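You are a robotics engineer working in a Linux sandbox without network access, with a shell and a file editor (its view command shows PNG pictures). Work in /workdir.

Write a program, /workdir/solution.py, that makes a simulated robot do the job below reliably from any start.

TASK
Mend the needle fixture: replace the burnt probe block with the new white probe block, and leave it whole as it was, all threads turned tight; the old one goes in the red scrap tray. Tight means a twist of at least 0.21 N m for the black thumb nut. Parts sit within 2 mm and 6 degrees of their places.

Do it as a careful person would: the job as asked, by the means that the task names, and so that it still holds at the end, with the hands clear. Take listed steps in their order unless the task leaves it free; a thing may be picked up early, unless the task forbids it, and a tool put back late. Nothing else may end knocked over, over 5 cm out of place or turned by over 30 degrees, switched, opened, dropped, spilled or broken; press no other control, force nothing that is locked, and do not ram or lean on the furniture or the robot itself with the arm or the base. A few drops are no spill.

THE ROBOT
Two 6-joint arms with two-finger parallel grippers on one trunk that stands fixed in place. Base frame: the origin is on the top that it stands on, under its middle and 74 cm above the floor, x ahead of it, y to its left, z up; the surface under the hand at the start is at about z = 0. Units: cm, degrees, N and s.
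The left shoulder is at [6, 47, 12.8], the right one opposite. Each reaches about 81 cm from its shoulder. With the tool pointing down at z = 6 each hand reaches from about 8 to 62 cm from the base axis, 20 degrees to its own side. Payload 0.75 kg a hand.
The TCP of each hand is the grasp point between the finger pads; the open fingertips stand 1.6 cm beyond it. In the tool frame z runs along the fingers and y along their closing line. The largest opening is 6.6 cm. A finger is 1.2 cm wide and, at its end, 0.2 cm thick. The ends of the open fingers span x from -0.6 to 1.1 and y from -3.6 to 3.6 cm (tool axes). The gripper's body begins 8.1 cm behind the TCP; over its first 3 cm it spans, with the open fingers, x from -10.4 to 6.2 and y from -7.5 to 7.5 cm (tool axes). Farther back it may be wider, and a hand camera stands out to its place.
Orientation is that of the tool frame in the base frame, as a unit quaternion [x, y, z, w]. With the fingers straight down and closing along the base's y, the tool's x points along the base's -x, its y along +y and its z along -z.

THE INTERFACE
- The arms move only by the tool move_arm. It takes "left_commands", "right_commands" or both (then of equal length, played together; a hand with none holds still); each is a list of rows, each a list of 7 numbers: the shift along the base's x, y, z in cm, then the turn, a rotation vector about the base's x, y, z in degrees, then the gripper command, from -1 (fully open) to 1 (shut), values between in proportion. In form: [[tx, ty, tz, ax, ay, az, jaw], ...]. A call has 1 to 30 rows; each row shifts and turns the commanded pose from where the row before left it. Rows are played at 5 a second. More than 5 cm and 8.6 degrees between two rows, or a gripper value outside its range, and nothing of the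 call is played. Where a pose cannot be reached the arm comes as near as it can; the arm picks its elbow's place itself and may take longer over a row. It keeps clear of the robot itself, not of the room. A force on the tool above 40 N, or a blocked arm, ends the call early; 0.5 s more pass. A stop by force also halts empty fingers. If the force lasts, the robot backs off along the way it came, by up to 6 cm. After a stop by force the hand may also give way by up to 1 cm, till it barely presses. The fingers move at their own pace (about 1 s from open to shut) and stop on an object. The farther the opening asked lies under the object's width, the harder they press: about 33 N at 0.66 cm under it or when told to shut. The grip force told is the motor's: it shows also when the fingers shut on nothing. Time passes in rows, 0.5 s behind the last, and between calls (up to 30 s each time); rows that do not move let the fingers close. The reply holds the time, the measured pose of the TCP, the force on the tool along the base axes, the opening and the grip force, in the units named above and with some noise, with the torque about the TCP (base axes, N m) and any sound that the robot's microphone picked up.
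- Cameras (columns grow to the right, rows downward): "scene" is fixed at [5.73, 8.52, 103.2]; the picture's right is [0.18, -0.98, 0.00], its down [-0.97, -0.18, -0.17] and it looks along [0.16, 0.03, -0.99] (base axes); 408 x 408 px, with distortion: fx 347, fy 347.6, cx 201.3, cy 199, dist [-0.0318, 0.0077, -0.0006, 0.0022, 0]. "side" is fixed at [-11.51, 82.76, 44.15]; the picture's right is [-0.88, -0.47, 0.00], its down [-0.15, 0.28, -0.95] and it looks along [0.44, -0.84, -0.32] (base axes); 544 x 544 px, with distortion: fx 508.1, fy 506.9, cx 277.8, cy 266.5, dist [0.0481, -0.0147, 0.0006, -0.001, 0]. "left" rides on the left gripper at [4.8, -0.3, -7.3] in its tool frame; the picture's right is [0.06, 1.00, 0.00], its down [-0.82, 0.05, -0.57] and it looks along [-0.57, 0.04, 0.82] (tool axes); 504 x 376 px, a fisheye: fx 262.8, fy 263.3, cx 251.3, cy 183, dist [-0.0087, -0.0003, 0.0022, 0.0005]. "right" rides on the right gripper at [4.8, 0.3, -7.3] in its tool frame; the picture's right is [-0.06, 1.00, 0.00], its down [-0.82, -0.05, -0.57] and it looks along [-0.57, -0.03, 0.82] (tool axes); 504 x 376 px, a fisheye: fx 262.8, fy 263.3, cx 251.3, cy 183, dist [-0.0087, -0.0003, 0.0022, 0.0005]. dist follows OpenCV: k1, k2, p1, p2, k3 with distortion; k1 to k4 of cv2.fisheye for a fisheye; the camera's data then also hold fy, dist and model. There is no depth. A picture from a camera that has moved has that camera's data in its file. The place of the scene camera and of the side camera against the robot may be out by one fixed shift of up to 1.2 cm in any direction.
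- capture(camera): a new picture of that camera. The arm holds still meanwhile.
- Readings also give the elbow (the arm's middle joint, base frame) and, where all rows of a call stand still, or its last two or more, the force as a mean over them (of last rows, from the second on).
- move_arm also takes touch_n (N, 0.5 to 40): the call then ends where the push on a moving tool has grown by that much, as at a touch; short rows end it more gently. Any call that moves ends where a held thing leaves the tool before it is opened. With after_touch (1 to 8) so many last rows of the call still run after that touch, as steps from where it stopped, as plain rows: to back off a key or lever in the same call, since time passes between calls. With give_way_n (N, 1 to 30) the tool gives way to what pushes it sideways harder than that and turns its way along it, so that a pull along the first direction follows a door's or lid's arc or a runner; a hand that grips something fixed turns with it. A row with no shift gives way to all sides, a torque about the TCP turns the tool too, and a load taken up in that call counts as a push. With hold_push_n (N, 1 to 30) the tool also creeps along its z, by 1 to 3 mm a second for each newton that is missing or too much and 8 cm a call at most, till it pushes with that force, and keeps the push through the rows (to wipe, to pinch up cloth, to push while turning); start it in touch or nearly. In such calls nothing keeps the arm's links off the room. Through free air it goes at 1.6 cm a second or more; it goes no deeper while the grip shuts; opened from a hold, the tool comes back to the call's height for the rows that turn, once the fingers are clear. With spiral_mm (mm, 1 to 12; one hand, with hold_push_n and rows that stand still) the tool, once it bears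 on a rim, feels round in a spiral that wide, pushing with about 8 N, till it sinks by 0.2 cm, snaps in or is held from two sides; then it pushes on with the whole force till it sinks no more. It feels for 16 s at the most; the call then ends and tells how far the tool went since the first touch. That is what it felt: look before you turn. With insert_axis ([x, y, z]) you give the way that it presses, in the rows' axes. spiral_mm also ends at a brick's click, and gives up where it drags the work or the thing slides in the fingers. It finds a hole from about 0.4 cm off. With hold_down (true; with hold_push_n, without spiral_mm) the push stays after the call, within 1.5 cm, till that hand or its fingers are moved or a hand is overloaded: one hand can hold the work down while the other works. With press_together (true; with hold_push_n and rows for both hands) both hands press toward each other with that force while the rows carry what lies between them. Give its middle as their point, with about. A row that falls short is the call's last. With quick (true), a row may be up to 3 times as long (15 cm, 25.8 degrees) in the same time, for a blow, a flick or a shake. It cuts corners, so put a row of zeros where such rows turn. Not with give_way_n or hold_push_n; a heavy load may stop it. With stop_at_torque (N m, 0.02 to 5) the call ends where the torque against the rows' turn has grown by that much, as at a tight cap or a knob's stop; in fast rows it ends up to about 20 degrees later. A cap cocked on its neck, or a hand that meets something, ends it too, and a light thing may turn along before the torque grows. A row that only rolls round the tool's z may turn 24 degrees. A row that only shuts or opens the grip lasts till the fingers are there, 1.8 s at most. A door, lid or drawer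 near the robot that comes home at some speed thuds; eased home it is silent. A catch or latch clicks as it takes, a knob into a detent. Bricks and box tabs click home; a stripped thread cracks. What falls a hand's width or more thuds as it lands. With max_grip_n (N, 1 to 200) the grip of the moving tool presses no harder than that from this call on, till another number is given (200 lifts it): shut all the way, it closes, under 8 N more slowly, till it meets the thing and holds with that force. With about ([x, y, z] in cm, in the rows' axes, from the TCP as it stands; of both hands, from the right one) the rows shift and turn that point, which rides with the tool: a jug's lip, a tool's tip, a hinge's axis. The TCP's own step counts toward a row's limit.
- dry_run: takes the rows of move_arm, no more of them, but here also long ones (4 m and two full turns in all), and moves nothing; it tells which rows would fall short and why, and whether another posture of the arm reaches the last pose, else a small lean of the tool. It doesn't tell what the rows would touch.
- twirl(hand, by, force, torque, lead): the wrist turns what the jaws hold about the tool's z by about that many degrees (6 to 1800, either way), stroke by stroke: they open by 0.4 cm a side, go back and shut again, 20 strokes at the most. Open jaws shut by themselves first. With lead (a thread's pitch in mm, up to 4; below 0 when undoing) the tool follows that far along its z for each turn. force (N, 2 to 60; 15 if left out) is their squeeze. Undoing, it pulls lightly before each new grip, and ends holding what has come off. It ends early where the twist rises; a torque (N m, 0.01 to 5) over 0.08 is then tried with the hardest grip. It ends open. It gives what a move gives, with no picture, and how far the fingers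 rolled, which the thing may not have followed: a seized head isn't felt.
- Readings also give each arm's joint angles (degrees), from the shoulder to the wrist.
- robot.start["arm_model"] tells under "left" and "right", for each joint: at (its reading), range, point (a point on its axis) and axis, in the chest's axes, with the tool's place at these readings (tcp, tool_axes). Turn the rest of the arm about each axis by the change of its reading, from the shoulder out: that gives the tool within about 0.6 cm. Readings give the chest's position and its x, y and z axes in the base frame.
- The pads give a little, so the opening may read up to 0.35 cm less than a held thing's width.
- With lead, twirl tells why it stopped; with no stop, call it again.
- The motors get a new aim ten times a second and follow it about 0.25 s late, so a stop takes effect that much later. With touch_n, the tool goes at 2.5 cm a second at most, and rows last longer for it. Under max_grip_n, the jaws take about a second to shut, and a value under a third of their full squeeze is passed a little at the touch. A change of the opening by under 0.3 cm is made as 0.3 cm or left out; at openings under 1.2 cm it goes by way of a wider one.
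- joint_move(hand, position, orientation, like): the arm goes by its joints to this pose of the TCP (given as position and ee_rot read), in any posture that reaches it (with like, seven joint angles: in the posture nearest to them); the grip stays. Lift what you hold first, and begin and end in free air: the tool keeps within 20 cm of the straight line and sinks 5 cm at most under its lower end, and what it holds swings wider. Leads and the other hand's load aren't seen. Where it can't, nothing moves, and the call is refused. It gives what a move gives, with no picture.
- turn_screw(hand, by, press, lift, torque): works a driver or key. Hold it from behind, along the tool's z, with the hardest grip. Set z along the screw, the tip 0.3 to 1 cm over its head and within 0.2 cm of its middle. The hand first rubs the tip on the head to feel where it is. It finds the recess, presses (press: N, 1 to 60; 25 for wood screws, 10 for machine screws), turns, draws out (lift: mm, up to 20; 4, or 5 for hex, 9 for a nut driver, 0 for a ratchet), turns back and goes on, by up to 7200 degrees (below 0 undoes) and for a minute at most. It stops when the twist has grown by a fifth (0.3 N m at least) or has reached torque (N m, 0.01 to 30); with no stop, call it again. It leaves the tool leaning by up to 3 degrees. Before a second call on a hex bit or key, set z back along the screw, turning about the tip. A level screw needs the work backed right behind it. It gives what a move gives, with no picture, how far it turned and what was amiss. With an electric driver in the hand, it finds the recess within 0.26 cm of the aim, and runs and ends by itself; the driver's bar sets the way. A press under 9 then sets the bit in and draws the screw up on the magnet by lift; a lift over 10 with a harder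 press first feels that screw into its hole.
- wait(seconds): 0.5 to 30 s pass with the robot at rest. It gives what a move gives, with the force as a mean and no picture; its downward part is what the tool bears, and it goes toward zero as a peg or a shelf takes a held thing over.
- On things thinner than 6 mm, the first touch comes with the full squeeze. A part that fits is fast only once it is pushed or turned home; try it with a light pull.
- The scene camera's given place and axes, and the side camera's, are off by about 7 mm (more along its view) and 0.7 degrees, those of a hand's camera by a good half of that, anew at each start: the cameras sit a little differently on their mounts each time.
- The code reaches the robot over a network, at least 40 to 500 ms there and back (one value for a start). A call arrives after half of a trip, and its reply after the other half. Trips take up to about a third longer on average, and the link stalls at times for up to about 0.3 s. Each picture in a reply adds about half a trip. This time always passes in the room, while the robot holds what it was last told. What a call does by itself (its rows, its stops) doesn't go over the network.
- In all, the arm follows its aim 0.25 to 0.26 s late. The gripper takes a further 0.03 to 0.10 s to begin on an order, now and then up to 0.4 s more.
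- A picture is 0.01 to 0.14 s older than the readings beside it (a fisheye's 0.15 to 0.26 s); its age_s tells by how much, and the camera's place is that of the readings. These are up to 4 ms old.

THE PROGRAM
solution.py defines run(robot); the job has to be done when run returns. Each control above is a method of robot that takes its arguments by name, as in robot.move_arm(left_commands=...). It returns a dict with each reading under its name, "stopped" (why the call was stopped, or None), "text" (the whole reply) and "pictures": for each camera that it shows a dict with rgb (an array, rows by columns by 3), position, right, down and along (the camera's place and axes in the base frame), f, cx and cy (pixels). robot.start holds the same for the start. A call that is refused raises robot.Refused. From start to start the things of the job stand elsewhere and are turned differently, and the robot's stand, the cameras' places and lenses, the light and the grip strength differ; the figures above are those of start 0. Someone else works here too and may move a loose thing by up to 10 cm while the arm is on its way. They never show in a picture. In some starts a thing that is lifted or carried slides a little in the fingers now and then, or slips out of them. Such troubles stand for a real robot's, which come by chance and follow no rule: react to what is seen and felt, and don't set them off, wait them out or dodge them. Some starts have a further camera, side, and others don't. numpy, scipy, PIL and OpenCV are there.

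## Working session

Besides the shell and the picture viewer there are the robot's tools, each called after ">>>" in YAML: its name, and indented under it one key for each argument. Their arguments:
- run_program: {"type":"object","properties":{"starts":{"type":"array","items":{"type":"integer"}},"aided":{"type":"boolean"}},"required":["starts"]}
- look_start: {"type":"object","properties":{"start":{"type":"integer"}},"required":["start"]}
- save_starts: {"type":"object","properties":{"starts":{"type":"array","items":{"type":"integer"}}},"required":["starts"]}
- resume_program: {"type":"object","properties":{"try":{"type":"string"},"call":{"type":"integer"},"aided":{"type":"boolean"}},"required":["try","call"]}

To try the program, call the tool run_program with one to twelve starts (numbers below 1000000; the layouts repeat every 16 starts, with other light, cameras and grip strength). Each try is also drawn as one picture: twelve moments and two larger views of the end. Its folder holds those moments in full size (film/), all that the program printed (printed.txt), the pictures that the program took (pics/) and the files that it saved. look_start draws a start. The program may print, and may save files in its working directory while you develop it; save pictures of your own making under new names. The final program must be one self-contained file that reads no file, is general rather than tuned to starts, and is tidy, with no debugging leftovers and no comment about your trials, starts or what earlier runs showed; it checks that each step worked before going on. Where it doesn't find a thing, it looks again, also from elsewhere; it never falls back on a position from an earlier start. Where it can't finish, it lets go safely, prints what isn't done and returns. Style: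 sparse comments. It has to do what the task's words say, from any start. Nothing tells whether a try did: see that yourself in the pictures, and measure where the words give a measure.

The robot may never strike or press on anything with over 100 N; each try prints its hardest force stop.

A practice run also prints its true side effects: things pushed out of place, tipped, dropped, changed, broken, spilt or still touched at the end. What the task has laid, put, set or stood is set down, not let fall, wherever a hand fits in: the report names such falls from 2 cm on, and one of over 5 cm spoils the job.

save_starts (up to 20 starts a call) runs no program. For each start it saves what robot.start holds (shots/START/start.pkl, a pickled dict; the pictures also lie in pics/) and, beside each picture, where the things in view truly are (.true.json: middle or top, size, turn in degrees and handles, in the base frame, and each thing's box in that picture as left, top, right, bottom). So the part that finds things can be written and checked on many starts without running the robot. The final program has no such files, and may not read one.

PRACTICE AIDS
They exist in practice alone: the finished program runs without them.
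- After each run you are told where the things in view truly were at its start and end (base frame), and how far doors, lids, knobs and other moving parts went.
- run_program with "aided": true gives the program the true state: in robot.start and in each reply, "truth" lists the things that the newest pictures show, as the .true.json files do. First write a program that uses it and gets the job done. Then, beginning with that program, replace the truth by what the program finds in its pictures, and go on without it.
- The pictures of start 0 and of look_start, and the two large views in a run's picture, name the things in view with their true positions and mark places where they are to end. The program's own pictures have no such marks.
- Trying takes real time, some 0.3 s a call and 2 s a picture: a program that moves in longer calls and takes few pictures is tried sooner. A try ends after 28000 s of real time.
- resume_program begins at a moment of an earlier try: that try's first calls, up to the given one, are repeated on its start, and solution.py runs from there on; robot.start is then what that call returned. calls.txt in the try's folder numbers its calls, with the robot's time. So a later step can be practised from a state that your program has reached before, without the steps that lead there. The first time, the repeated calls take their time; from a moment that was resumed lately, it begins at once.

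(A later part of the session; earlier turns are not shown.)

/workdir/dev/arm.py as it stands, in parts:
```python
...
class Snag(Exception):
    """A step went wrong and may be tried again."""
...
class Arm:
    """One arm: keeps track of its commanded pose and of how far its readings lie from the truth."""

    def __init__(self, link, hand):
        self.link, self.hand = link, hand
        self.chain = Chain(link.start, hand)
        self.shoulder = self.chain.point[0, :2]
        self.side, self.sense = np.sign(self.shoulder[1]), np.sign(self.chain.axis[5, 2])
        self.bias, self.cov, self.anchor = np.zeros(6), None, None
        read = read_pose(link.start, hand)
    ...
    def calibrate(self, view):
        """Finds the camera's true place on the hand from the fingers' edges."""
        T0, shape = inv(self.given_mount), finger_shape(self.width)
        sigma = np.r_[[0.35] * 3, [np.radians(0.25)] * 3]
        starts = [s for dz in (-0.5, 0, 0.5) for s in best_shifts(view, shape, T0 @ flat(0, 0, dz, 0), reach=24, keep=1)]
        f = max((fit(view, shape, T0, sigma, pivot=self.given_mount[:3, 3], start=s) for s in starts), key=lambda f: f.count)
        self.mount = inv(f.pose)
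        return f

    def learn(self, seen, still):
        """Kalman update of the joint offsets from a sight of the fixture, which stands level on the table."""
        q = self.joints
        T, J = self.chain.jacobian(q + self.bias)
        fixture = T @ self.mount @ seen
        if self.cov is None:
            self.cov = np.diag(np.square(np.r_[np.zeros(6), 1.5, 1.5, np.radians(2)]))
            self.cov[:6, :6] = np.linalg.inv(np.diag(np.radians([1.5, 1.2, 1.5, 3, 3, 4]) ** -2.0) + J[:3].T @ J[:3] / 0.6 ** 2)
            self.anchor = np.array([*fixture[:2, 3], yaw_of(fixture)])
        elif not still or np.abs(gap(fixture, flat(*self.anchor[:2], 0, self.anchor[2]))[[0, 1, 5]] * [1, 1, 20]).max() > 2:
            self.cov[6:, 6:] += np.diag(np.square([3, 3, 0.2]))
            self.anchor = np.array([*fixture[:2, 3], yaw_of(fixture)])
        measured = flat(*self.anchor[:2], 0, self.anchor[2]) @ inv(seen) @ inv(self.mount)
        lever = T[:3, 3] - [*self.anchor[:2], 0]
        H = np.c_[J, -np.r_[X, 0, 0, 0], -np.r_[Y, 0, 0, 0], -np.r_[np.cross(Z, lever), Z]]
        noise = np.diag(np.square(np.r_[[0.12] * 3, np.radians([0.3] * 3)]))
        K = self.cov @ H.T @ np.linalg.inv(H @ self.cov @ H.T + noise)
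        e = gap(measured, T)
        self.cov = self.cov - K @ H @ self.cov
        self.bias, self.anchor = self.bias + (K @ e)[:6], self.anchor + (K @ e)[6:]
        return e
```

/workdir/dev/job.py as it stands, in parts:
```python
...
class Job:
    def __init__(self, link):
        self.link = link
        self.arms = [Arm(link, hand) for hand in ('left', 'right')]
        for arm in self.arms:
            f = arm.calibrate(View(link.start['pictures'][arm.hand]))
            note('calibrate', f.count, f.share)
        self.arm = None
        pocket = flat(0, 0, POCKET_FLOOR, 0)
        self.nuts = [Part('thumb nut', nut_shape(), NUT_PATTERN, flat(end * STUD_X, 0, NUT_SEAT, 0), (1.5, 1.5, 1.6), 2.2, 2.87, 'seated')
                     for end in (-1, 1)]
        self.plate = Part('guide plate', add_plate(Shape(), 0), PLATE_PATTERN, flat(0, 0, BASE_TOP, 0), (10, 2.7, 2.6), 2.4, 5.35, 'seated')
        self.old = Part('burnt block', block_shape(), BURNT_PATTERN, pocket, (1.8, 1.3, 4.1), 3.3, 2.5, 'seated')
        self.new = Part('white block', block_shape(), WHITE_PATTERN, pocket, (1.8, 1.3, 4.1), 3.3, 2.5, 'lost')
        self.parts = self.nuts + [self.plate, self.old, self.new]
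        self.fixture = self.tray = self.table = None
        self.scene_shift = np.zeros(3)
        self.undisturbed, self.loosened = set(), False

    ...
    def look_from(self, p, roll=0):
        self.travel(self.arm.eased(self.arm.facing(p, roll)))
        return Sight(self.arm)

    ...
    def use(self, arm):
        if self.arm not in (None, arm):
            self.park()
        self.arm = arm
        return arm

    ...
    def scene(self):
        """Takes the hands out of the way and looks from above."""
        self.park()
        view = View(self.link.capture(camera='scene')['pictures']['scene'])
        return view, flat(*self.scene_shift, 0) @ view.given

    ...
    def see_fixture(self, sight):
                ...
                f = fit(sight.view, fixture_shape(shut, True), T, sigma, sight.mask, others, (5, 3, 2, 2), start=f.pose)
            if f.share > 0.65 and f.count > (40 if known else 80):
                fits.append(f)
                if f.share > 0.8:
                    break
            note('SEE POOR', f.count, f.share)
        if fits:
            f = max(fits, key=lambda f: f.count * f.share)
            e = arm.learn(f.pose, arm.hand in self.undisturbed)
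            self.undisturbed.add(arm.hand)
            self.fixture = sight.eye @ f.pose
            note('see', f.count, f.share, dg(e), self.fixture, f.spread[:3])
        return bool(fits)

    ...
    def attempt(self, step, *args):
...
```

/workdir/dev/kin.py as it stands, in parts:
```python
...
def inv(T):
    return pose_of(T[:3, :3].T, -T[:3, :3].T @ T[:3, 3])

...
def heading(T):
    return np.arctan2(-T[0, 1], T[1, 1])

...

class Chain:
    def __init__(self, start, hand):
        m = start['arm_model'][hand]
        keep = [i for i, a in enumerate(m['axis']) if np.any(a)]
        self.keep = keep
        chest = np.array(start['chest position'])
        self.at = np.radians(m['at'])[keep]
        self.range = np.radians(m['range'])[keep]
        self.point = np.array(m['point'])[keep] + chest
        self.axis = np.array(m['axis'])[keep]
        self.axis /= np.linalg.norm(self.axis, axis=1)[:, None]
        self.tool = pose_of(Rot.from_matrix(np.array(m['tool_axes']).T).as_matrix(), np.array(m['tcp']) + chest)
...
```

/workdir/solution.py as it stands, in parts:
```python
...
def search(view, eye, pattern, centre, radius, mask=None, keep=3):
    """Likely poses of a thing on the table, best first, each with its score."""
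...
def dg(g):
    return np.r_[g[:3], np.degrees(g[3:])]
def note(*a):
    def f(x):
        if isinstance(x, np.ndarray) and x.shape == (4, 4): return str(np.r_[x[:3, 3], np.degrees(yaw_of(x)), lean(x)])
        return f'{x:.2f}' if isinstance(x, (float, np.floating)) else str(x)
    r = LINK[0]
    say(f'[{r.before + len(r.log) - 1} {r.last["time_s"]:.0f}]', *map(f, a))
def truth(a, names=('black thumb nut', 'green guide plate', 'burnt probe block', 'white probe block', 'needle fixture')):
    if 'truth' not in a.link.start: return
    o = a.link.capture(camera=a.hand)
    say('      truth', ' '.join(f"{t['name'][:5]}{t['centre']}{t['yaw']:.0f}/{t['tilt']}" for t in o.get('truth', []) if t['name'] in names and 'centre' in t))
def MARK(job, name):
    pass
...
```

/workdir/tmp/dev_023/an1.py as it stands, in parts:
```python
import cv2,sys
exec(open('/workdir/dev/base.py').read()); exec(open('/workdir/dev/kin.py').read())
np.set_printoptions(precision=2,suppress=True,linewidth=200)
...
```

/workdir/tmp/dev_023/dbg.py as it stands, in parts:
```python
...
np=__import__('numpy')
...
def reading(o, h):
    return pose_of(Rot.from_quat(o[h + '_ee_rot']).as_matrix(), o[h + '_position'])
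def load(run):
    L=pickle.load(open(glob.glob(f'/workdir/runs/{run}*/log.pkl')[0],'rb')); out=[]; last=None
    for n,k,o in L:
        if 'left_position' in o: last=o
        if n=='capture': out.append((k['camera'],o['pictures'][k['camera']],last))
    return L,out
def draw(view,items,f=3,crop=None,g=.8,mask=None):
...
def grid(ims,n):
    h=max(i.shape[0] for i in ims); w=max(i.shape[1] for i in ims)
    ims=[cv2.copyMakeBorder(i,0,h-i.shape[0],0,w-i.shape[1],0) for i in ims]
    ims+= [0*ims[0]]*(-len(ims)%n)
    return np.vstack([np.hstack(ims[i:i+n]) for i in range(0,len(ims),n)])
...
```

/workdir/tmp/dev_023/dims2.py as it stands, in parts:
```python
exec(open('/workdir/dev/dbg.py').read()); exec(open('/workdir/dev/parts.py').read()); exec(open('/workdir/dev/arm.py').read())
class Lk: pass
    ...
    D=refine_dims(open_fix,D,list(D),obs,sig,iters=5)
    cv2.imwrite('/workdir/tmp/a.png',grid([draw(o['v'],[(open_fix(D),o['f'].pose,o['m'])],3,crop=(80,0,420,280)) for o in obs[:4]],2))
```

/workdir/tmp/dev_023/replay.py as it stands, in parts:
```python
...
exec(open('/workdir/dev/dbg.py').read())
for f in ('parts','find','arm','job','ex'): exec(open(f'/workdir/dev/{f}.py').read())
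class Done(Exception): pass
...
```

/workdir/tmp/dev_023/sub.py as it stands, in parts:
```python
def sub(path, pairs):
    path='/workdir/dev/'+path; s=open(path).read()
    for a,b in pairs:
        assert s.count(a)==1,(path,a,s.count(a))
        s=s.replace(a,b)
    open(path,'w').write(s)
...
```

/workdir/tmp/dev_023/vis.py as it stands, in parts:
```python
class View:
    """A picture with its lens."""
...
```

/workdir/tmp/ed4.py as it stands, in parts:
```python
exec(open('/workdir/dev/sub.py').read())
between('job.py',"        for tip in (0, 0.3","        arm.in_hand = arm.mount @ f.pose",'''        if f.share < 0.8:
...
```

```bash
cd /workdir; head -30 runs/026_start88/notes.txt | cut -c1-200; python3 tmp/lean.py 026_start88; cat tmp/lean.py tmp/st.py
```

```text
[215 418] calibrate 82 0.42
[215 418] calibrate 191 0.98
[215 418] ===== put the plate back
[218 424] plate 197 0.90 [   4.09   20.13    0.02 -102.95    0.36]
[221 429] plate 114 0.88 [   0.28   24.3    -0.21 -108.01    0.57]
[223 432] plate 222 0.98 [   0.42   24.3    -0.04 -108.16    0.4 ]
[225 434] plate 198 0.92 [   0.38   24.29   -0.07 -108.23    0.38]
[228 438] held 200 0.97 [-0.09 -0.   -0.04 -0.01 -0.13 -0.31]
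[230 443] held 188 0.91 [-0.08  0.   -0.05 -0.01 -0.17 -0.29]
[230 443] see 73 1.00 [-0.03  0.02  0.07 -0.02  0.46  0.04] [  35.75   15.36   -0.01 -102.98    0.44] [0.02 0.04 0.04]
[235 450] held 180 0.87 [-0.09 -0.   -0.04 -0.01 -0.13 -0.27]
[235 450] line up 0.08 4.27 [ 0.03 -0.06 -0.08  0.04  0.11  0.14]
[236 452] sink 0 3.52 [ 0.02 -0.03  3.45 -0.26 -0.26 -0.05] [ 0.4 -0.5  0.8]
[237 454] sink 0 2.45 [ 0.02  0.02  2.51 -0.26 -0.25 -0.08] [ 0.5 -0.2  0. ]
[238 456] sink 0 1.51 [-0.05  0.09  1.63 -0.27 -0.24 -0.11] [-0.3 -1.6 -0.4]
[239 458] sink 0 0.63 [-0.05  0.08  0.76 -0.19 -0.16 -0.14] [ 1.1 -0.6  0.1]
[240 460] sink 0 -0.24 [-0.02  0.05  0.01 -0.29 -0.22 -0.16] [-0.2 -0.3 12.8]
      truth needl[35.7, 15.2, 3.5]-103/0 white[35.3, 15.3, 3.9]-103/0 green[35.4, 15.3, 4.3]-103/1 black[29.8, 35.0, 0.8]-88/0 black[21.5, 21.0, 0.8]-109/0 burnt[15.7, 8.2, 2.5]-85/0
[244 465] see 179 1.00 [ 0.07  0.01  0.02 -0.04  0.47  0.  ] [  35.71   15.38   -0.02 -103.05    0.46] [0.02 0.01 0.02]
[244 465] seated 219 0.96 [-0.02  0.09 -0.03 -0.28 -0.13 -0.05]
MARK 8 call 244
[244 465] ===== tighten a nut
[247 470] small thumb nut 68 1.00 [ 30.18  35.05  -0.38 108.59   0.1 ]
[250 475] small thumb nut 68 1.00 [ 30.09  35.08  -0.08 108.59   0.96]
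[252 477] small thumb nut 61 0.90 [ 30.14  35.07  -0.09 108.59   0.59]
[255 480] held 52 0.93 [-0.19 -0.01  0.1   0.   -0.   -0.  ]
[257 488] held 53 0.96 [-0.18 -0.01  0.05  0.   -0.   -0.  ]
[257 488] see 120 1.00 [ 0.1   0.08 -0.04 -0.03  0.44  0.12] [  35.62   15.29    0.02 -103.07    0.43] [0.02 0.02 0.04]
[261 492] held 51 0.94 [-0.18 -0.01  0.05  0.   -0.   -0.  ]
[261 492] see 108 1.00 [ 0.05  0.07 -0.06 -0.03  0.42  0.08] [  35.6    15.25    0.04 -103.04    0.41] [0.03 0.02 0.04]
[   1.    12.1  -25.9    0.    71.2   -0.7   46.6 -159.9   88.     1. ] [  1.  103.8  29.7   0.  142.    1.9  81.7 160.3  88.  180. ]
[[   1.   103.3   -7.4    0.   142.     1.1   46.6   -5.5   88.    11. ]
 [   1.   103.3   -7.4    0.   141.7    1.3   47.    -5.7   88.     9. ]
 [   1.   103.5  -11.7    0.   140.5    1.    51.5   -5.1   88.    12. ]
 [   1.   103.8  -11.1    0.   139.6    1.3   53.    -4.3   88.     7. ]
 [   1.    26.    -1.3    0.   135.2    0.8   47.6  -47.3   88.    38. ]
 [   1.    26.    -1.4    0.   135.1    0.8   47.6  -47.3   88.    36. ]
 [   1.    25.4   -3.5    0.   134.5    1.4   50.4  -48.4   88.    33. ]
 [   1.    25.5   -2.9    0.   133.9    1.2   50.4  -48.1   88.    34. ]
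 [   1.    26.    -4.5    0.   133.3    0.9   52.3  -47.4   88.    39. ]
 [   1.    93.7   -5.     0.   133.2    1.2   53.3   -9.3   88.     4. ]
 [   1.    93.7   -4.8    0.   132.7    1.2   53.9   -9.3   88.     5. ]
 [   1.    58.2    4.2    0.   127.8    1.3   48.9  154.2   88.   109. ]
 [   1.    58.2    4.2    0.   127.8    1.3   48.9  154.2   88.   111. ]
 [   1.    58.1    2.2    0.   127.2    1.3   51.6  154.1   88.   107. ]
 [   1.    57.9    2.2    0.   127.     1.4   52.2  153.4   88.   106. ]
 [   1.    58.2    1.1    0.   126.2    1.3   53.1  154.2   88.   112. ]
 [   1.    12.1  -25.9    0.   124.6   -0.7   81.6    1.7   88.   180. ]
 [   1.    26.5  -14.     0.   124.3    0.9   69.8  -47.1   88.    31. ]
 [   1.    93.8  -12.3    0.   122.5    1.    70.2   -9.5   88.     2. ]
 [   1.    58.1   -6.     0.   116.3    1.7   71.6  153.9   88.   104. ]
 [   1.    52.4    7.8    0.   106.3    0.9   67.6  -51.2   88.    14. ]
 [   1.    35.7   11.9    0.   104.1    1.2   64.9 -159.7   88.    88. ]
 [   1.    35.8   12.     0.   104.     0.3   65.   -98.3   88.    95. ]
 [   1.    35.6   12.     0.   104.     0.7   65.  -101.1   88.    96. ]
 [   1.    35.7   11.9    0.   104.     1.    65.  -130.    88.    87. ]]
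2 stopped in row # (left hand): the torque grew by the amount asked; the commanded pose is now the measured one
{'at': [55.86, 41.24, 0.0, 28.31, 0.02, 111.32, 55.76], 'range': [[-175.0, 175.0], [-104.0, 70.0], [0.0, 0.0], [2.0, 178.0], [-175.0, 175.0], [-105.0, 126.0], [-175.0, 175.0]], 'point': [[6.0, -47.0, -4.8], [6.0, -47.0, 0.0], [6.0, -47.0, 0.0], [19.61, -26.93, 18.64], [30.13, -11.42, 25.62], [35.39, -3.66, 29.12], [35.3, -3.79, 18.64]], 'axis': [[0.0, 0.0, 1.0], [-0.8276, 0.5613, 0.0], [0.0, 0.0, 0.0], [-0.8276, 0.5613, 0.0], [0.5259, 0.7755, 0.3494], [-0.8277, 0.5611, 0.0004], [-0.0089, -0.0124, -0.9999]], 'slides': [False, False, False, False, False, False, False], 'tcp': [35.22, -3.91, 9.15], 'tool_axes': [[-1.0, -0.001, 0.0081], [-0.0011, 0.9999, -0.0124], [-0.0081, -0.0124, -0.9999]]}
import pickle, glob, numpy as np, sys, re, collections
np.set_printoptions(precision=2, suppress=True, linewidth=200)
J=[]; odd=collections.Counter()
for f in sorted(glob.glob('/workdir/runs/%s*/log.pkl'%sys.argv[1])):
    try: L=pickle.load(open(f,'rb'))
    except Exception as e: print(f,e); continue
    for i,(n,k,o) in enumerate(L):
        t=o.get('text','')
        for l in t.split('\n'):
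            if not re.match(r'(left|right|chest|time_s|stops so far|taken)',l): odd[re.sub(r'[\d.]+','#',l)[:110]]+=1
            if 'lean' in l or 'blocked' in l: print(f.split('/')[3],i,l,o['left_joint angles'],o['right_joint angles'])
        if n=='move_arm':
            h='left' if 'left_commands' in k else 'right'
            J.append([h=='left',*o[h+'_joint angles'],int(f.split('/')[3].split('start')[1]),i])
J=np.array(J,float)
print(J.min(0),J.max(0))
print(J[np.argsort(-J[:,4])[:25]])
for k,v in odd.most_common(): print(v,k)
print(L[0][2]['arm_model']['right'])
import sys,glob,re,numpy as np
np.set_printoptions(precision=2,suppress=True,linewidth=200)
for pat in sys.argv[1:]:
    F=[]
    for d in sorted(glob.glob(f'/workdir/runs/{pat}*')):
        t=open(d+'/notes.txt').read() if glob.glob(d+'/notes.txt') else open(d+'/printed.txt').read()
        F+=[list(map(float,m.split())) for m in re.findall(r'turned \w+ \[([^\]]*)\]',t)]
        for l in t.split('\n'):
            if 'SNAG' in l: print(d[14:],l[:150])
    F=np.array(F); print(pat,len(F),'side',np.percentile(np.hypot(F[:,0],F[:,1]),[50,90,99]),'z',np.percentile(F[:,2],[1,10,50,90,99]))
```

View /workdir/runs/026_start88/film.png

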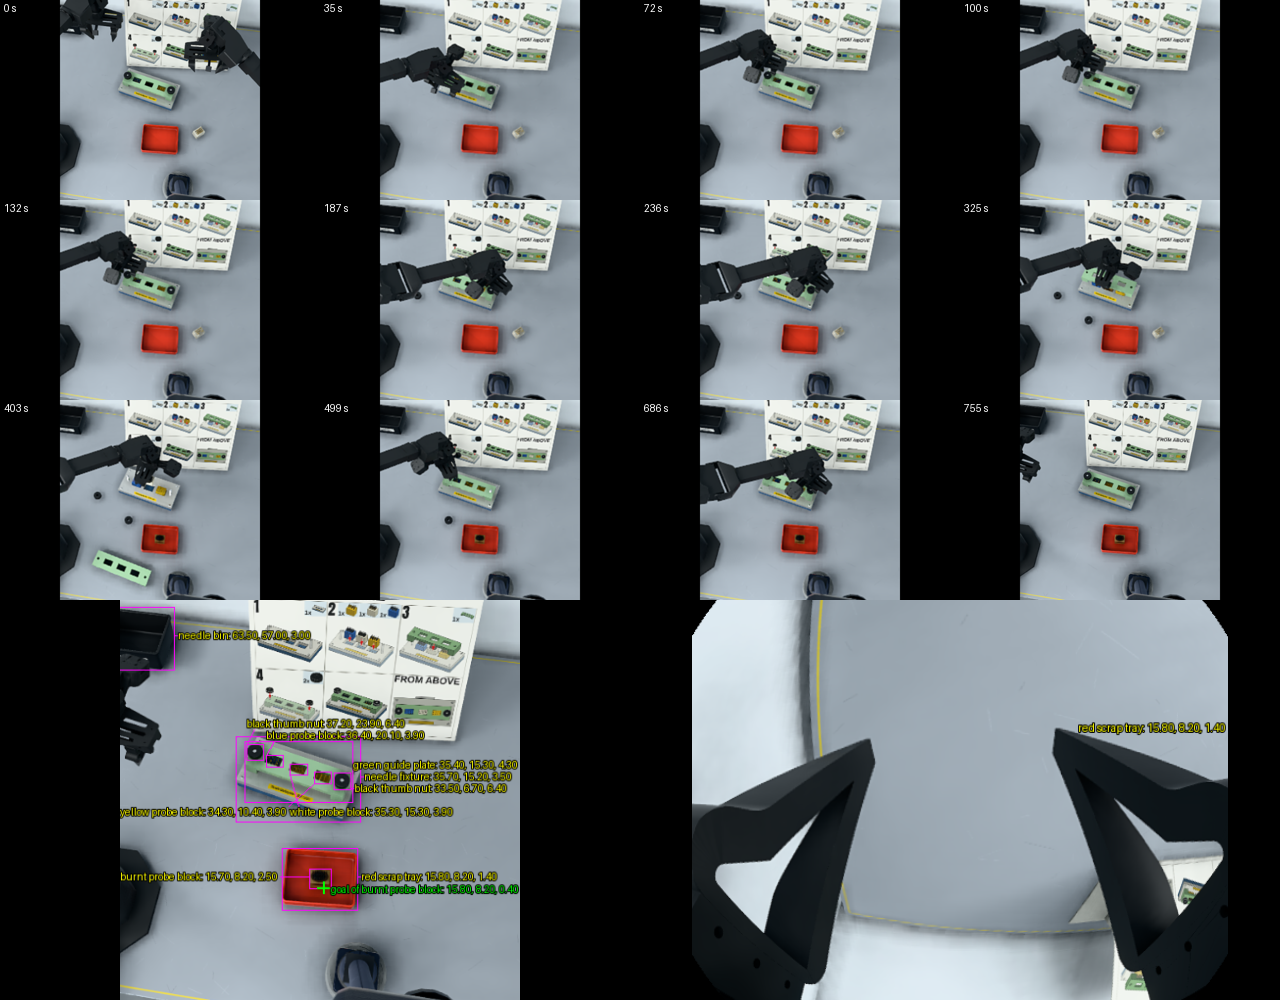

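```bash
cd /workdir; cat dev/dbg.py | head -60; grep -n "small white\|=====" runs/025_start9[124]/notes.txt runs/025_start8[2-4]/notes.txt | grep "small white" | cut -c1-150
```

```text
import cv2,sys,glob,json,os
np=__import__('numpy')
for _f in ('base','kin','vis'): exec(open(f'/workdir/dev/{_f}.py').read())
np.set_printoptions(precision=2,suppress=True,linewidth=200)
def reading(o, h):
    return pose_of(Rot.from_quat(o[h + '_ee_rot']).as_matrix(), o[h + '_position'])
def load(run):
    L=pickle.load(open(glob.glob(f'/workdir/runs/{run}*/log.pkl')[0],'rb')); out=[]; last=None
    for n,k,o in L:
        if 'left_position' in o: last=o
        if n=='capture': out.append((k['camera'],o['pictures'][k['camera']],last))
    return L,out
def draw(view,items,f=3,crop=None,g=.8,mask=None):
    im=((view.rgb[...,::-1]/255)**g*255).astype(np.uint8)
    im=cv2.resize(im,None,fx=f,fy=f,interpolation=cv2.INTER_CUBIC)
    if mask is not None:
        cs,_=cv2.findContours(cv2.resize(mask,None,fx=f,fy=f),cv2.RETR_LIST,cv2.CHAIN_APPROX_NONE); cv2.drawContours(im,cs,-1,(255,255,0),1)
    for shape,T,*rest in items:
        E,uv,n=seen_edges(view,shape,T,*rest)
        if not len(E): continue
        off,st=find_steps(view,E,uv,n,2)
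        for p,o,s in zip(uv,off,st):
            q=((p+.5)*f-.5)
            cv2.circle(im,(int(q[0]*16),int(q[1]*16)),20,(255,0,255) if abs(o)<1 and s>3 else (0,0,255),-1,cv2.LINE_AA,4)
    if crop: im=im[int(crop[1]*f):int(crop[3]*f),int(crop[0]*f):int(crop[2]*f)]
    return im
def grid(ims,n):
    h=max(i.shape[0] for i in ims); w=max(i.shape[1] for i in ims)
    ims=[cv2.copyMakeBorder(i,0,h-i.shape[0],0,w-i.shape[1],0) for i in ims]
    ims+= [0*ims[0]]*(-len(ims)%n)
    return np.vstack([np.hstack(ims[i:i+n]) for i in range(0,len(ims),n)])
def deg(g):
    g=np.array(g,float); g[...,3:]*=57.296; return g
class Fixed(Shape):
    def __init__(s,sh):
        t=sh.table(); s.t=np.c_[t[:,:17],np.arange(len(t))]; s.boxes=sh.boxes
    def table(s): return s.t
def refine_dims(make,D,free,obs,sig,iters=4,reach=(5,3,2,2,2,2)):
    """obs: dicts with v,m,f (Fit), optional others"""
    D={k:v+(1e-3*np.sin(i*7.7+1) if k in free else 0) for i,(k,v) in enumerate(D.items())}
    for it in range(iters):
        base=Fixed(make(D)); dP=[(make({**D,k:D[k]+1e-6}).table()[:,:3]-base.t[:,:3])/1e-6 for k in free]
        H=np.eye(len(free))*1e-1; b=np.zeros(len(free)); res=[]
        for o in obs:
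            oth=o.get('others',())
            o['f']=fit(o['v'],base,o['f'].pose,sig,o['m'],oth,reaches=(3,2)); T=o['f'].pose
            E,uv,n=seen_edges(o['v'],base,T,o['m'],oth)
            if len(E)<8: continue
            off,st=find_steps(o['v'],E,uv,n,reach[it]); i=E[:,17].astype(int)
            w=E[:,16]*np.clip((st-2)/6,0,1)/(1+(off/(reach[it]*.35))**2)**2
            J=edge_slopes(o['v'],T,E[:,:3],n,np.zeros(3)); JD=np.stack([(J[:,:3]*d[i]).sum(1) for d in dP],1)
            A=J.T@(w[:,None]*J)+np.diag(1/np.square(sig)); B=JD.T@(w[:,None]*J); Ai=np.linalg.inv(A)
            H+=JD.T@(w[:,None]*JD)-B@Ai@B.T; b+=JD.T@(w*off)-B@Ai@(J.T@(w*off)); res+=list(off[st>3])
        d=np.linalg.solve(H,b)
        for k,x in zip(free,d): D[k]+=x
        print(it,round(np.median(np.abs(res)),3),{k:round(float(D[k]),3) for k in free})
    return D
runs/025_start91/notes.txt:11:[16 41] small white block 107 0.96 [23.15 -8.51 -0.07 -1.92  0.06]
runs/025_start91/notes.txt:12:[19 45] small white block 22 0.21 [23.61 -8.17  0.03 -4.49  0.07]
runs/025_start91/notes.txt:15:[23 52] small white block 108 0.95 [16.09 -2.71 -0.12  6.57  0.52]
runs/025_start91/notes.txt:148:[218 410] small white block 111 0.95 [16.47 -2.78 -0.16  6.1   0.6 ]
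runs/025_start91/notes.txt:149:[221 414] small white block 108 0.96 [16.42 -2.81 -0.18  6.07  0.59]
runs/025_start91/notes.txt:150:[223 416] small white block 104 0.92 [16.4  -2.77 -0.24  5.47  0.66]
runs/025_start92/notes.txt:136:[195 379] small white block 129 0.96 [ 25.34  -6.31  -0.09 118.79   0.63]
runs/025_start92/notes.txt:137:[197 384] small white block 115 1.00 [ 25.3   -6.28  -0.07 118.05   0.26]
runs/025_start92/notes.txt:138:[199 387] small white block 114 0.99 [ 25.31  -6.27  -0.01 118.39   1.57]
runs/025_start92/notes.txt:139:[201 389] small white block 114 0.99 [ 25.32  -6.29  -0.05 118.5    1.75]
runs/025_start94/notes.txt:11:[16 40] small white block 104 0.92 [ 26.87 -18.64  -0.15  43.41   0.95]
runs/025_start94/notes.txt:12:[18 43] small white block 116 1.00 [ 26.78 -18.56   0.03  44.19   0.17]
runs/025_start94/notes.txt:13:[20 46] small white block 109 0.94 [ 26.79 -18.51  -0.03  43.89   0.22]
runs/025_start94/notes.txt:14:[22 48] small white block 108 0.95 [ 26.82 -18.52  -0.02  43.64   1.12]
runs/025_start94/notes.txt:20:[33 63] small white block 115 1.00 [23.89 -5.99 -0.01 28.21  0.19]
runs/025_start94/notes.txt:164:[233 432] small white block 116 1.00 [23.61 -6.05 -0.01 32.06  0.13]
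runs/025_start94/notes.txt:165:[235 434] small white block 109 0.97 [23.6  -6.05 -0.05 31.63  0.69]
runs/025_start94/notes.txt:166:[238 437] small white block 102 0.92 [23.63 -6.04 -0.04 31.98  0.82]
runs/025_start82/notes.txt:11:[16 42] small white block 110 1.00 [ 23.83 -23.4   -0.07 139.41   0.74]
runs/025_start82/notes.txt:12:[18 46] small white block 106 0.95 [ 23.81 -23.36   0.01 139.08   0.28]
runs/025_start82/notes.txt:13:[20 48] small white block 99 0.92 [ 23.86 -23.38  -0.05 139.15   0.48]
runs/025_start82/notes.txt:14:[22 51] small white block 97 0.91 [ 23.88 -23.37  -0.05 138.99   0.98]
runs/025_start82/notes.txt:21:[34 71] small white block 104 0.94 [ 14.96   8.07  -0.01 124.03   0.44]
runs/025_start82/notes.txt:149:[227 451] small white block 112 0.98 [ 15.72   7.86  -0.07 124.03   0.31]
runs/025_start82/notes.txt:150:[230 455] small white block 102 0.94 [ 15.78   7.92  -0.18 124.05   0.61]
runs/025_start82/notes.txt:151:[232 458] small white block 98 0.92 [ 15.82   7.93  -0.12 124.49   0.73]
runs/025_start83/notes.txt:11:[16 41] small white block 118 0.98 [ 18.74 -17.12  -0.07 143.19   0.37]
runs/025_start83/notes.txt:12:[18 44] small white block 116 1.00 [ 18.68 -17.15  -0.03 142.88   0.21]
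runs/025_start83/notes.txt:13:[21 47] small white block 103 0.94 [ 18.67 -17.13   0.01 143.37   0.34]
runs/025_start83/notes.txt:14:[23 49] small white block 98 0.92 [ 18.62 -17.12  -0.02 143.39   0.84]
runs/025_start83/notes.txt:20:[34 62] small white block 99 0.92 [ 17.04  -7.77   0.06 128.25   0.76]
runs/025_start83/notes.txt:157:[250 438] small white block 73 0.74 [ 15.68  -7.74  -0.26 129.51   0.53]
runs/025_start83/notes.txt:158:[253 442] small white block 116 1.00 [ 15.25  -8.     0.02 128.85   1.48]
runs/025_start83/notes.txt:159:[255 443] small white block 115 1.00 [ 15.26  -8.02   0.02 128.4    1.39]
runs/025_start83/notes.txt:160:[258 447] small white block 115 1.00 [ 15.24  -8.02   0.03 128.66   1.48]
runs/025_start84/notes.txt:11:[16 42] small white block 109 0.99 [ 26.64 -15.76  -0.06 125.98   0.67]
runs/025_start84/notes.txt:12:[19 47] small white block 114 0.98 [ 26.72 -15.81   0.03 125.77   0.46]
runs/025_start84/notes.txt:13:[21 49] small white block 113 0.98 [ 26.75 -15.8    0.01 125.59   1.86]
runs/025_start84/notes.txt:20:[33 67] small white block 114 1.00 [ 12.85   8.06  -0.23 141.03   0.4 ]
runs/025_start84/notes.txt:145:[234 437] small white block 114 0.99 [ 12.93   8.2   -0.06 140.99   0.47]
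runs/025_start84/notes.txt:146:[238 442] small white block 101 0.93 [ 12.9    8.22  -0.05 140.82   0.45]
runs/025_start84/notes.txt:147:[242 447] small white block 115 1.00 [ 12.88   8.22  -0.01 140.72   1.46]
```

```bash
cd /workdir; grep -h "truth" runs/025_start92/notes.txt | sed -n 1p; for s in 91 92 94 82 83 84; do grep -h -m1 "white\[" runs/025_start$s/notes.txt | grep -o "white[^ ]* [^ ]* [^ ]*"; done
python3 - <<'E'
exec(open('/workdir/dev/dbg.py').read())
ims=[]
for run,c in (('025_start91',221),('025_start92',197),('025_start94',18),('025_start94',235),('025_start82',18),('025_start82',230),('025_start83',18),('025_start84',19)):
    L=load(run)[0]; n,k,o=L[c]; p=o['pictures'][k['camera']]; v=View(p)
    w=[t for t in o['truth'] if 'white' in t['name']][0]
    b=w['box'][k['camera']] if isinstance(w.get('box'),dict) else w.get('box')
    print(run,c,w['yaw'],np.degrees(heading(reading(L[c-1][2],k['camera']))),b)
    im=draw(v,[],f=3,crop=(190,110,320,260)); cv2.putText(im,f"{(w['yaw']-np.degrees(heading(reading(L[c-1][2],k['camera']))))%360:.0f}",(5,25),0,1,(0,255,255),2); ims.append(im)
cv2.imwrite('/workdir/tmp/a.png',grid(ims,4))
E
```

```text
      truth needl[38.0, 10.9, 3.5]-80/0 white[37.7, 10.8, 3.9]100/2 green[5.8, 18.8, 1.3]-96/0 black[34.0, 31.9, 0.8]-65/0 black[24.8, 30.0, 0.8]-67/0 burnt[19.4, 12.5, 2.5]-121/0
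white[16.5, -2.7, 2.1]5/0
white[37.7, 10.8, 3.9]100/2
white[28.7, 15.5, 3.8]-130/1
white[31.3, 3.8, 3.9]90/1
white[29.7, 7.6, 3.8]-96/1
white[33.6, 5.8, 3.8]-93/0
025_start91 221 5.0 -171.30913998181484 None
025_start92 197 119.0 -61.331429559577636 None
025_start94 18 -132.0 44.057456287333906 None
025_start94 235 -148.0 -148.09614705951583 None
025_start82 18 140.0 -41.2151620544678 None
025_start82 230 125.0 -58.46329383362203 None
025_start83 18 -36.0 -35.362570461053714 None
025_start84 19 -54.0 -52.70479935270349 None
```

View /workdir/tmp/a.png

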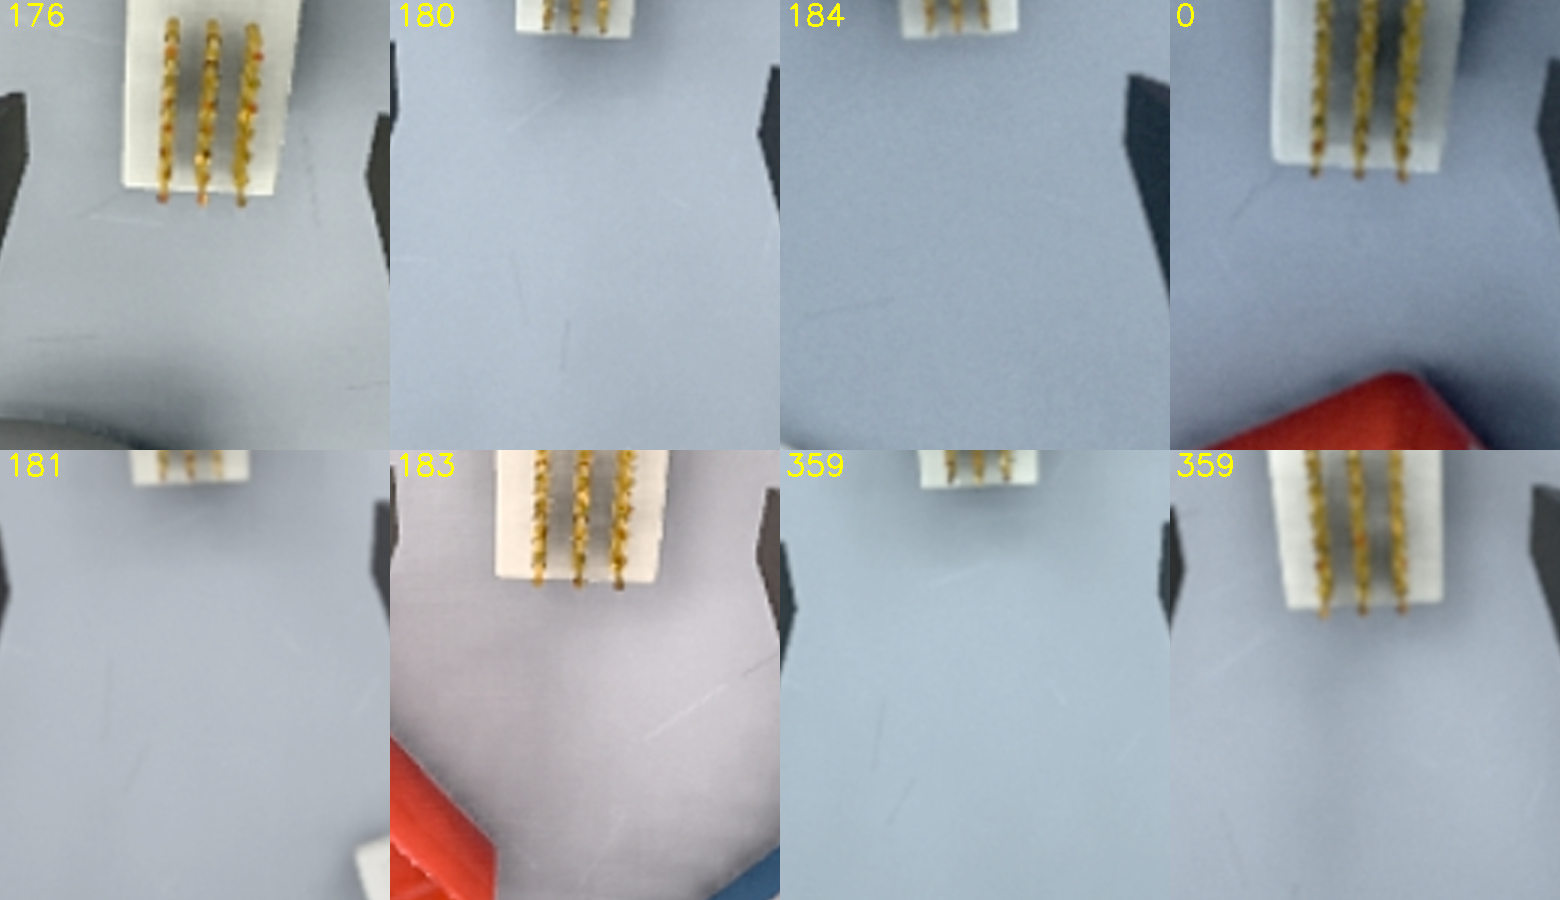

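```bash
cd /workdir; python3 - <<'E'
exec(open('/workdir/dev/dbg.py').read())
ims=[]
for run,c in (('025_start91',221),('025_start91',223),('025_start94',235),('025_start94',238),('025_start82',230),('025_start82',232),('025_start84',19),('025_start84',21),('025_start91',23),('025_start94',16),('025_start82',16),('025_start83',16)):
    L=load(run)[0]; n,k,o=L[c]; p=o['pictures'][k['camera']]; v=View(p)
    w=[t for t in o['truth'] if 'white' in t['name']][0]
    im=draw(v,[],f=2.2,crop=(170,20,340,240)); cv2.putText(im,f"{(w['yaw']-np.degrees(heading(reading(L[c-1][2],k['camera']))))%360:.0f}",(5,25),0,1,(0,255,255),2); ims.append(im)
cv2.imwrite('/workdir/tmp/a.png',grid(ims,4))
print(w)
E
```

```text
{'name': 'white probe block', 'centre': [17.9, -17.5, 2.1], 'size': [3.6, 2.6, 4.1], 'yaw': -36.0, 'tilt': 0, 'foot_top_z': [0.0, 4.1]}
```

View /workdir/tmp/a.png

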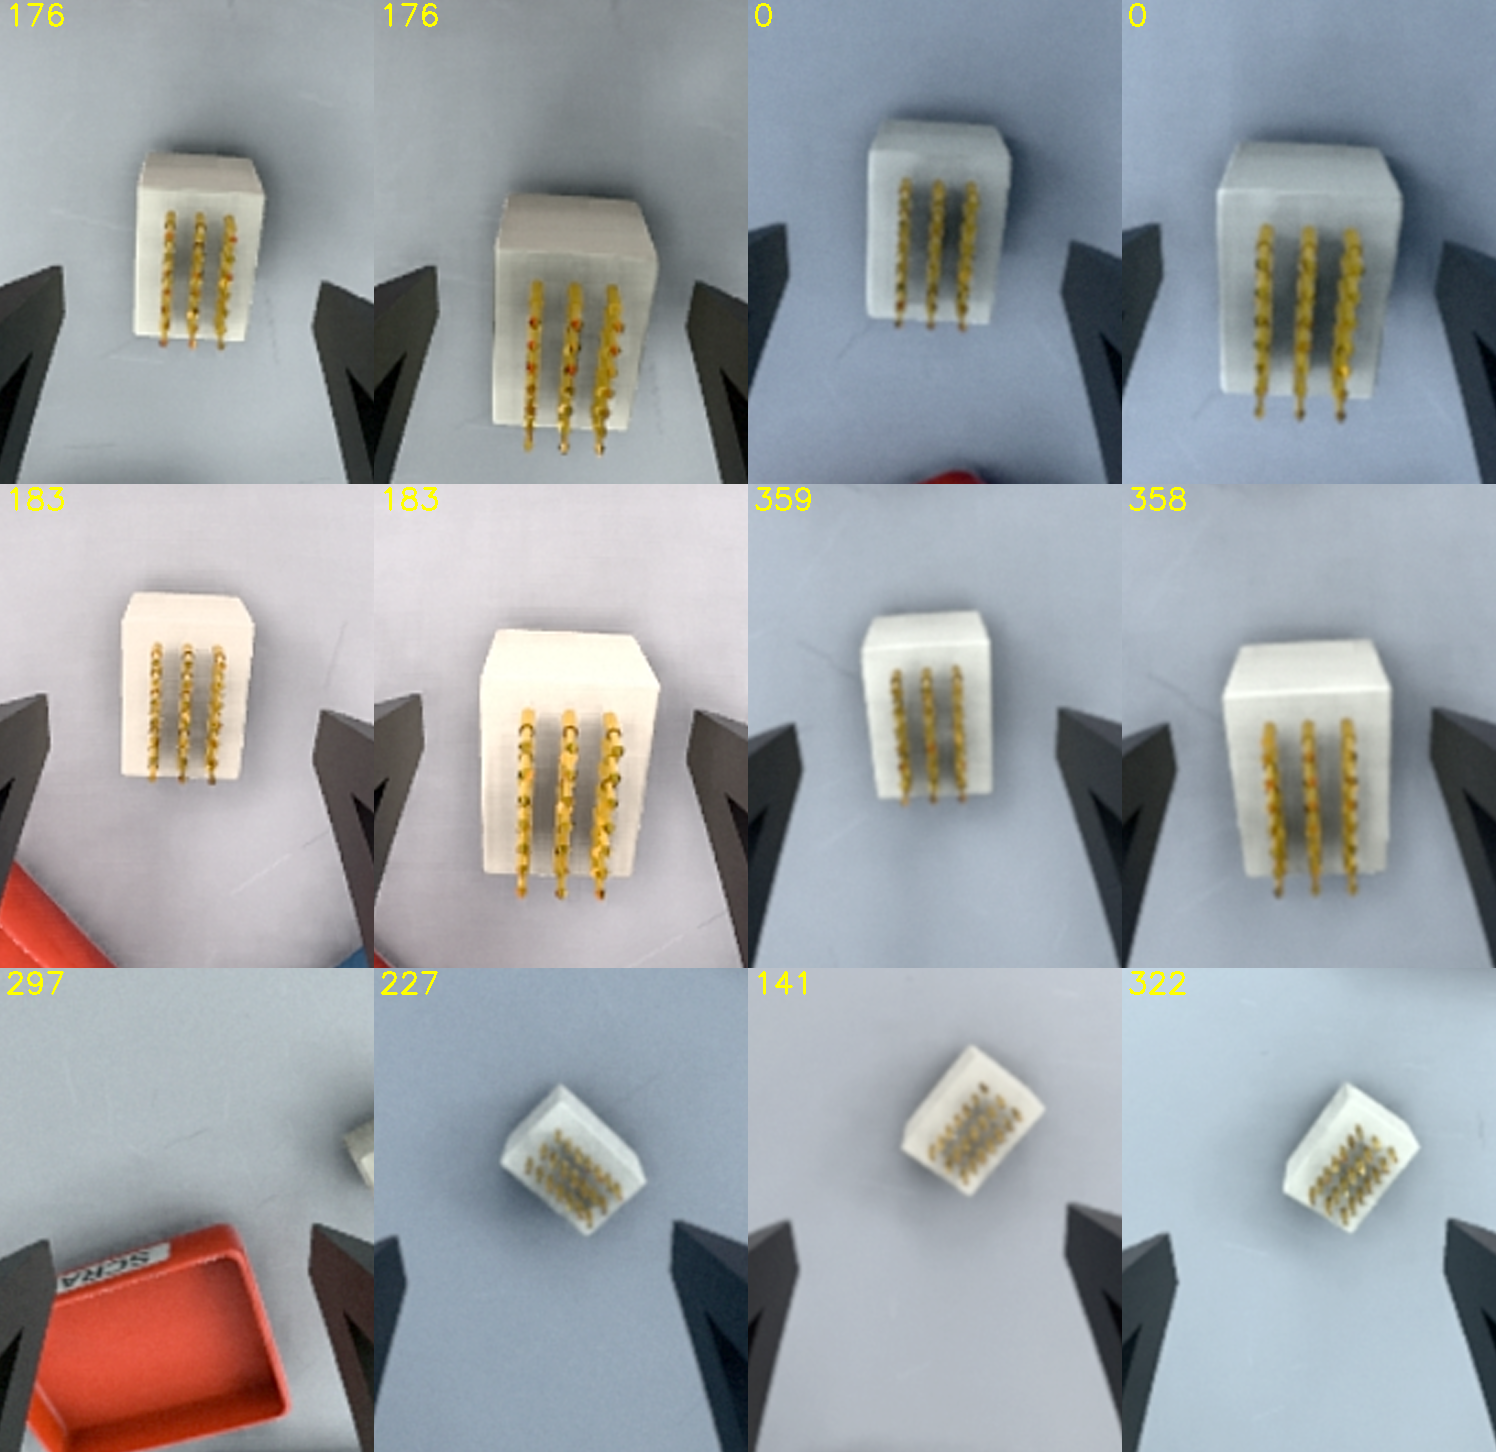

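```bash
cd /workdir; grep -h calibrate runs/02[1235]_*/notes.txt | awk '{print $5}' | sort | uniq -c | tr '\n' ';'; echo; python3 - <<'E'
import pickle
L=pickle.load(open('/workdir/runs/025_start91/log.pkl','rb'))
for n,k,o in L:
    if n=='capture': print(list(o.keys())); break
E
python3 -m pyflakes --version; python3 -m pycodestyle --version; awk '{ if (length($0)>130) c++ } END {print c}' solution.py; awk '{ if (length($0)>120) c++ } END {print c}' solution.py
```

```text
      2 0.88;      3 0.91;      4 0.92;      4 0.93;      1 0.94;      2 0.95;      3 0.96;      9 0.97;     13 0.98;     24 0.99;      7 1.00;
['stopped', 'text', 'taken', 'truth', 'pictures']
10
31
python3.13: No module named pyflakes
python3.13: No module named pycodestyle
```

```bash
cd /workdir; rm -rf tmp/dev_026; cp -r dev tmp/dev_026; python3 - <<'E'
import re
exec(open('/workdir/dev/sub.py').read())
s=open('dev/kin.py').read()
s=re.sub(r'\n\n(def |class )',r'\n\n\n\1',s); open('dev/kin.py','w').write(s)
sub('kin.py',[("class Chain:\n",'class Chain:\n    """An arm\'s kinematics."""\n\n')])
sub('arm.py',[('''        """Finds the camera's true place on the hand from the fingers' edges."""''','''        """Finds the camera's true place on the hand from the fingers' edges; tells whether they were seen."""'''),
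("""        self.mount = inv(f.pose)
        return f
""","""        self.mount = inv(f.pose)
        note('calibrate', f.count, f.share)
        return f.share > 0.7
"""),
("""self.anchor + (K @ e)[6:]
        return e
""","""self.anchor + (K @ e)[6:]
        note('learn', dg(e))
""")])
sub('job.py',[("""        for arm in self.arms:
            f = arm.calibrate(View(link.start['pictures'][arm.hand]))
            note('calibrate', f.count, f.share)
""",""),
("""        for arm in self.arms:
            self.use(arm)
        view, eye = self.scene()
""","""        for arm in self.arms:
            self.use(arm)
            view = View(self.link.start['pictures'][arm.hand])
            if not arm.calibrate(view) and not arm.calibrate(self.look_from([24, arm.side * 30, 17]).view):
                raise Snag(f'the {arm.hand} camera does not show the fingers')
        view, eye = self.scene()
"""),
("            e = arm.learn(","            arm.learn("),
("note('see', f.count, f.share, dg(e), self.fixture","note('see', f.count, f.share, self.fixture")])
E
cat > dev/head.py <<'E'
"""Replaces the burnt probe block of the needle fixture with the new white one.

The scene camera finds the things roughly. The hand cameras then fit edge models to the fixture, to the loose parts
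and to the load in the fingers, which also shows how far the arms' readings lie from the truth. Every step is checked
by sight or touch and is taken up again when it fails. Lengths are in cm; the fixture's frame lies on the table under
the middle of its plate, with x along the row of blocks.
"""
import cv2
import numpy as np
from scipy.spatial.transform import Rotation as Rot
E
cat > dev/tail.py <<'E'
class Link:
    """The robot with its latest readings."""

    def __init__(self, robot):
        self.robot, self.Refused = robot, robot.Refused
        self.start = self.last = robot.start

    def move_arm(self, **arguments):
        self.last = self.robot.move_arm(**arguments)
        return self.last

    def capture(self, camera):
        return self.robot.capture(camera=camera)


def run(robot):
    job = Job(Link(robot))
    steps = job.steps()
    while steps and job.attempt(*steps[0][1:]):
        steps.pop(0)
    left = [step[0] for step in steps]
    if not job.attempt(job.withdraw):
        left.append('take the hands clear')
    print('Not done: ' + ', '.join(left) if left else 'The fixture is mended.')
E
cat > final.py <<'E'
import re
parts=[open(f'/workdir/dev/{f}.py').read().strip('\n') for f in ('head','kin','vis','parts','find','arm','job','tail')]
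s='\n\n\n'.join(parts)+'\n'
s=re.sub(r'^ +(note|truth)\(.*\n','',s,flags=re.M)
open('/workdir/solution.py','w').write(s)
compile(s,'solution.py','exec')
assert not re.search(r'\b(note|say|dg|MARK|truth\()',s.replace('the truth',''))
for i,l in enumerate(s.split('\n'),1):
    if len(l)>120: print(i,len(l),l)
print(len(s.split('\n')),'lines')
E
python3 final.py
```

```text
Traceback (most recent call last):
  File "/workdir/final.py", line 7, in <module>
    assert not re.search(r'\b(note|say|dg|MARK|truth\()',s.replace('the truth',''))
           ^^^^^^^^^^^^^^^^^^^^^^^^^^^^^^^^^^^^^^^^^^^^^^^^^^^^^^^^^^^^^^^^^^^^^^^^
AssertionError
```

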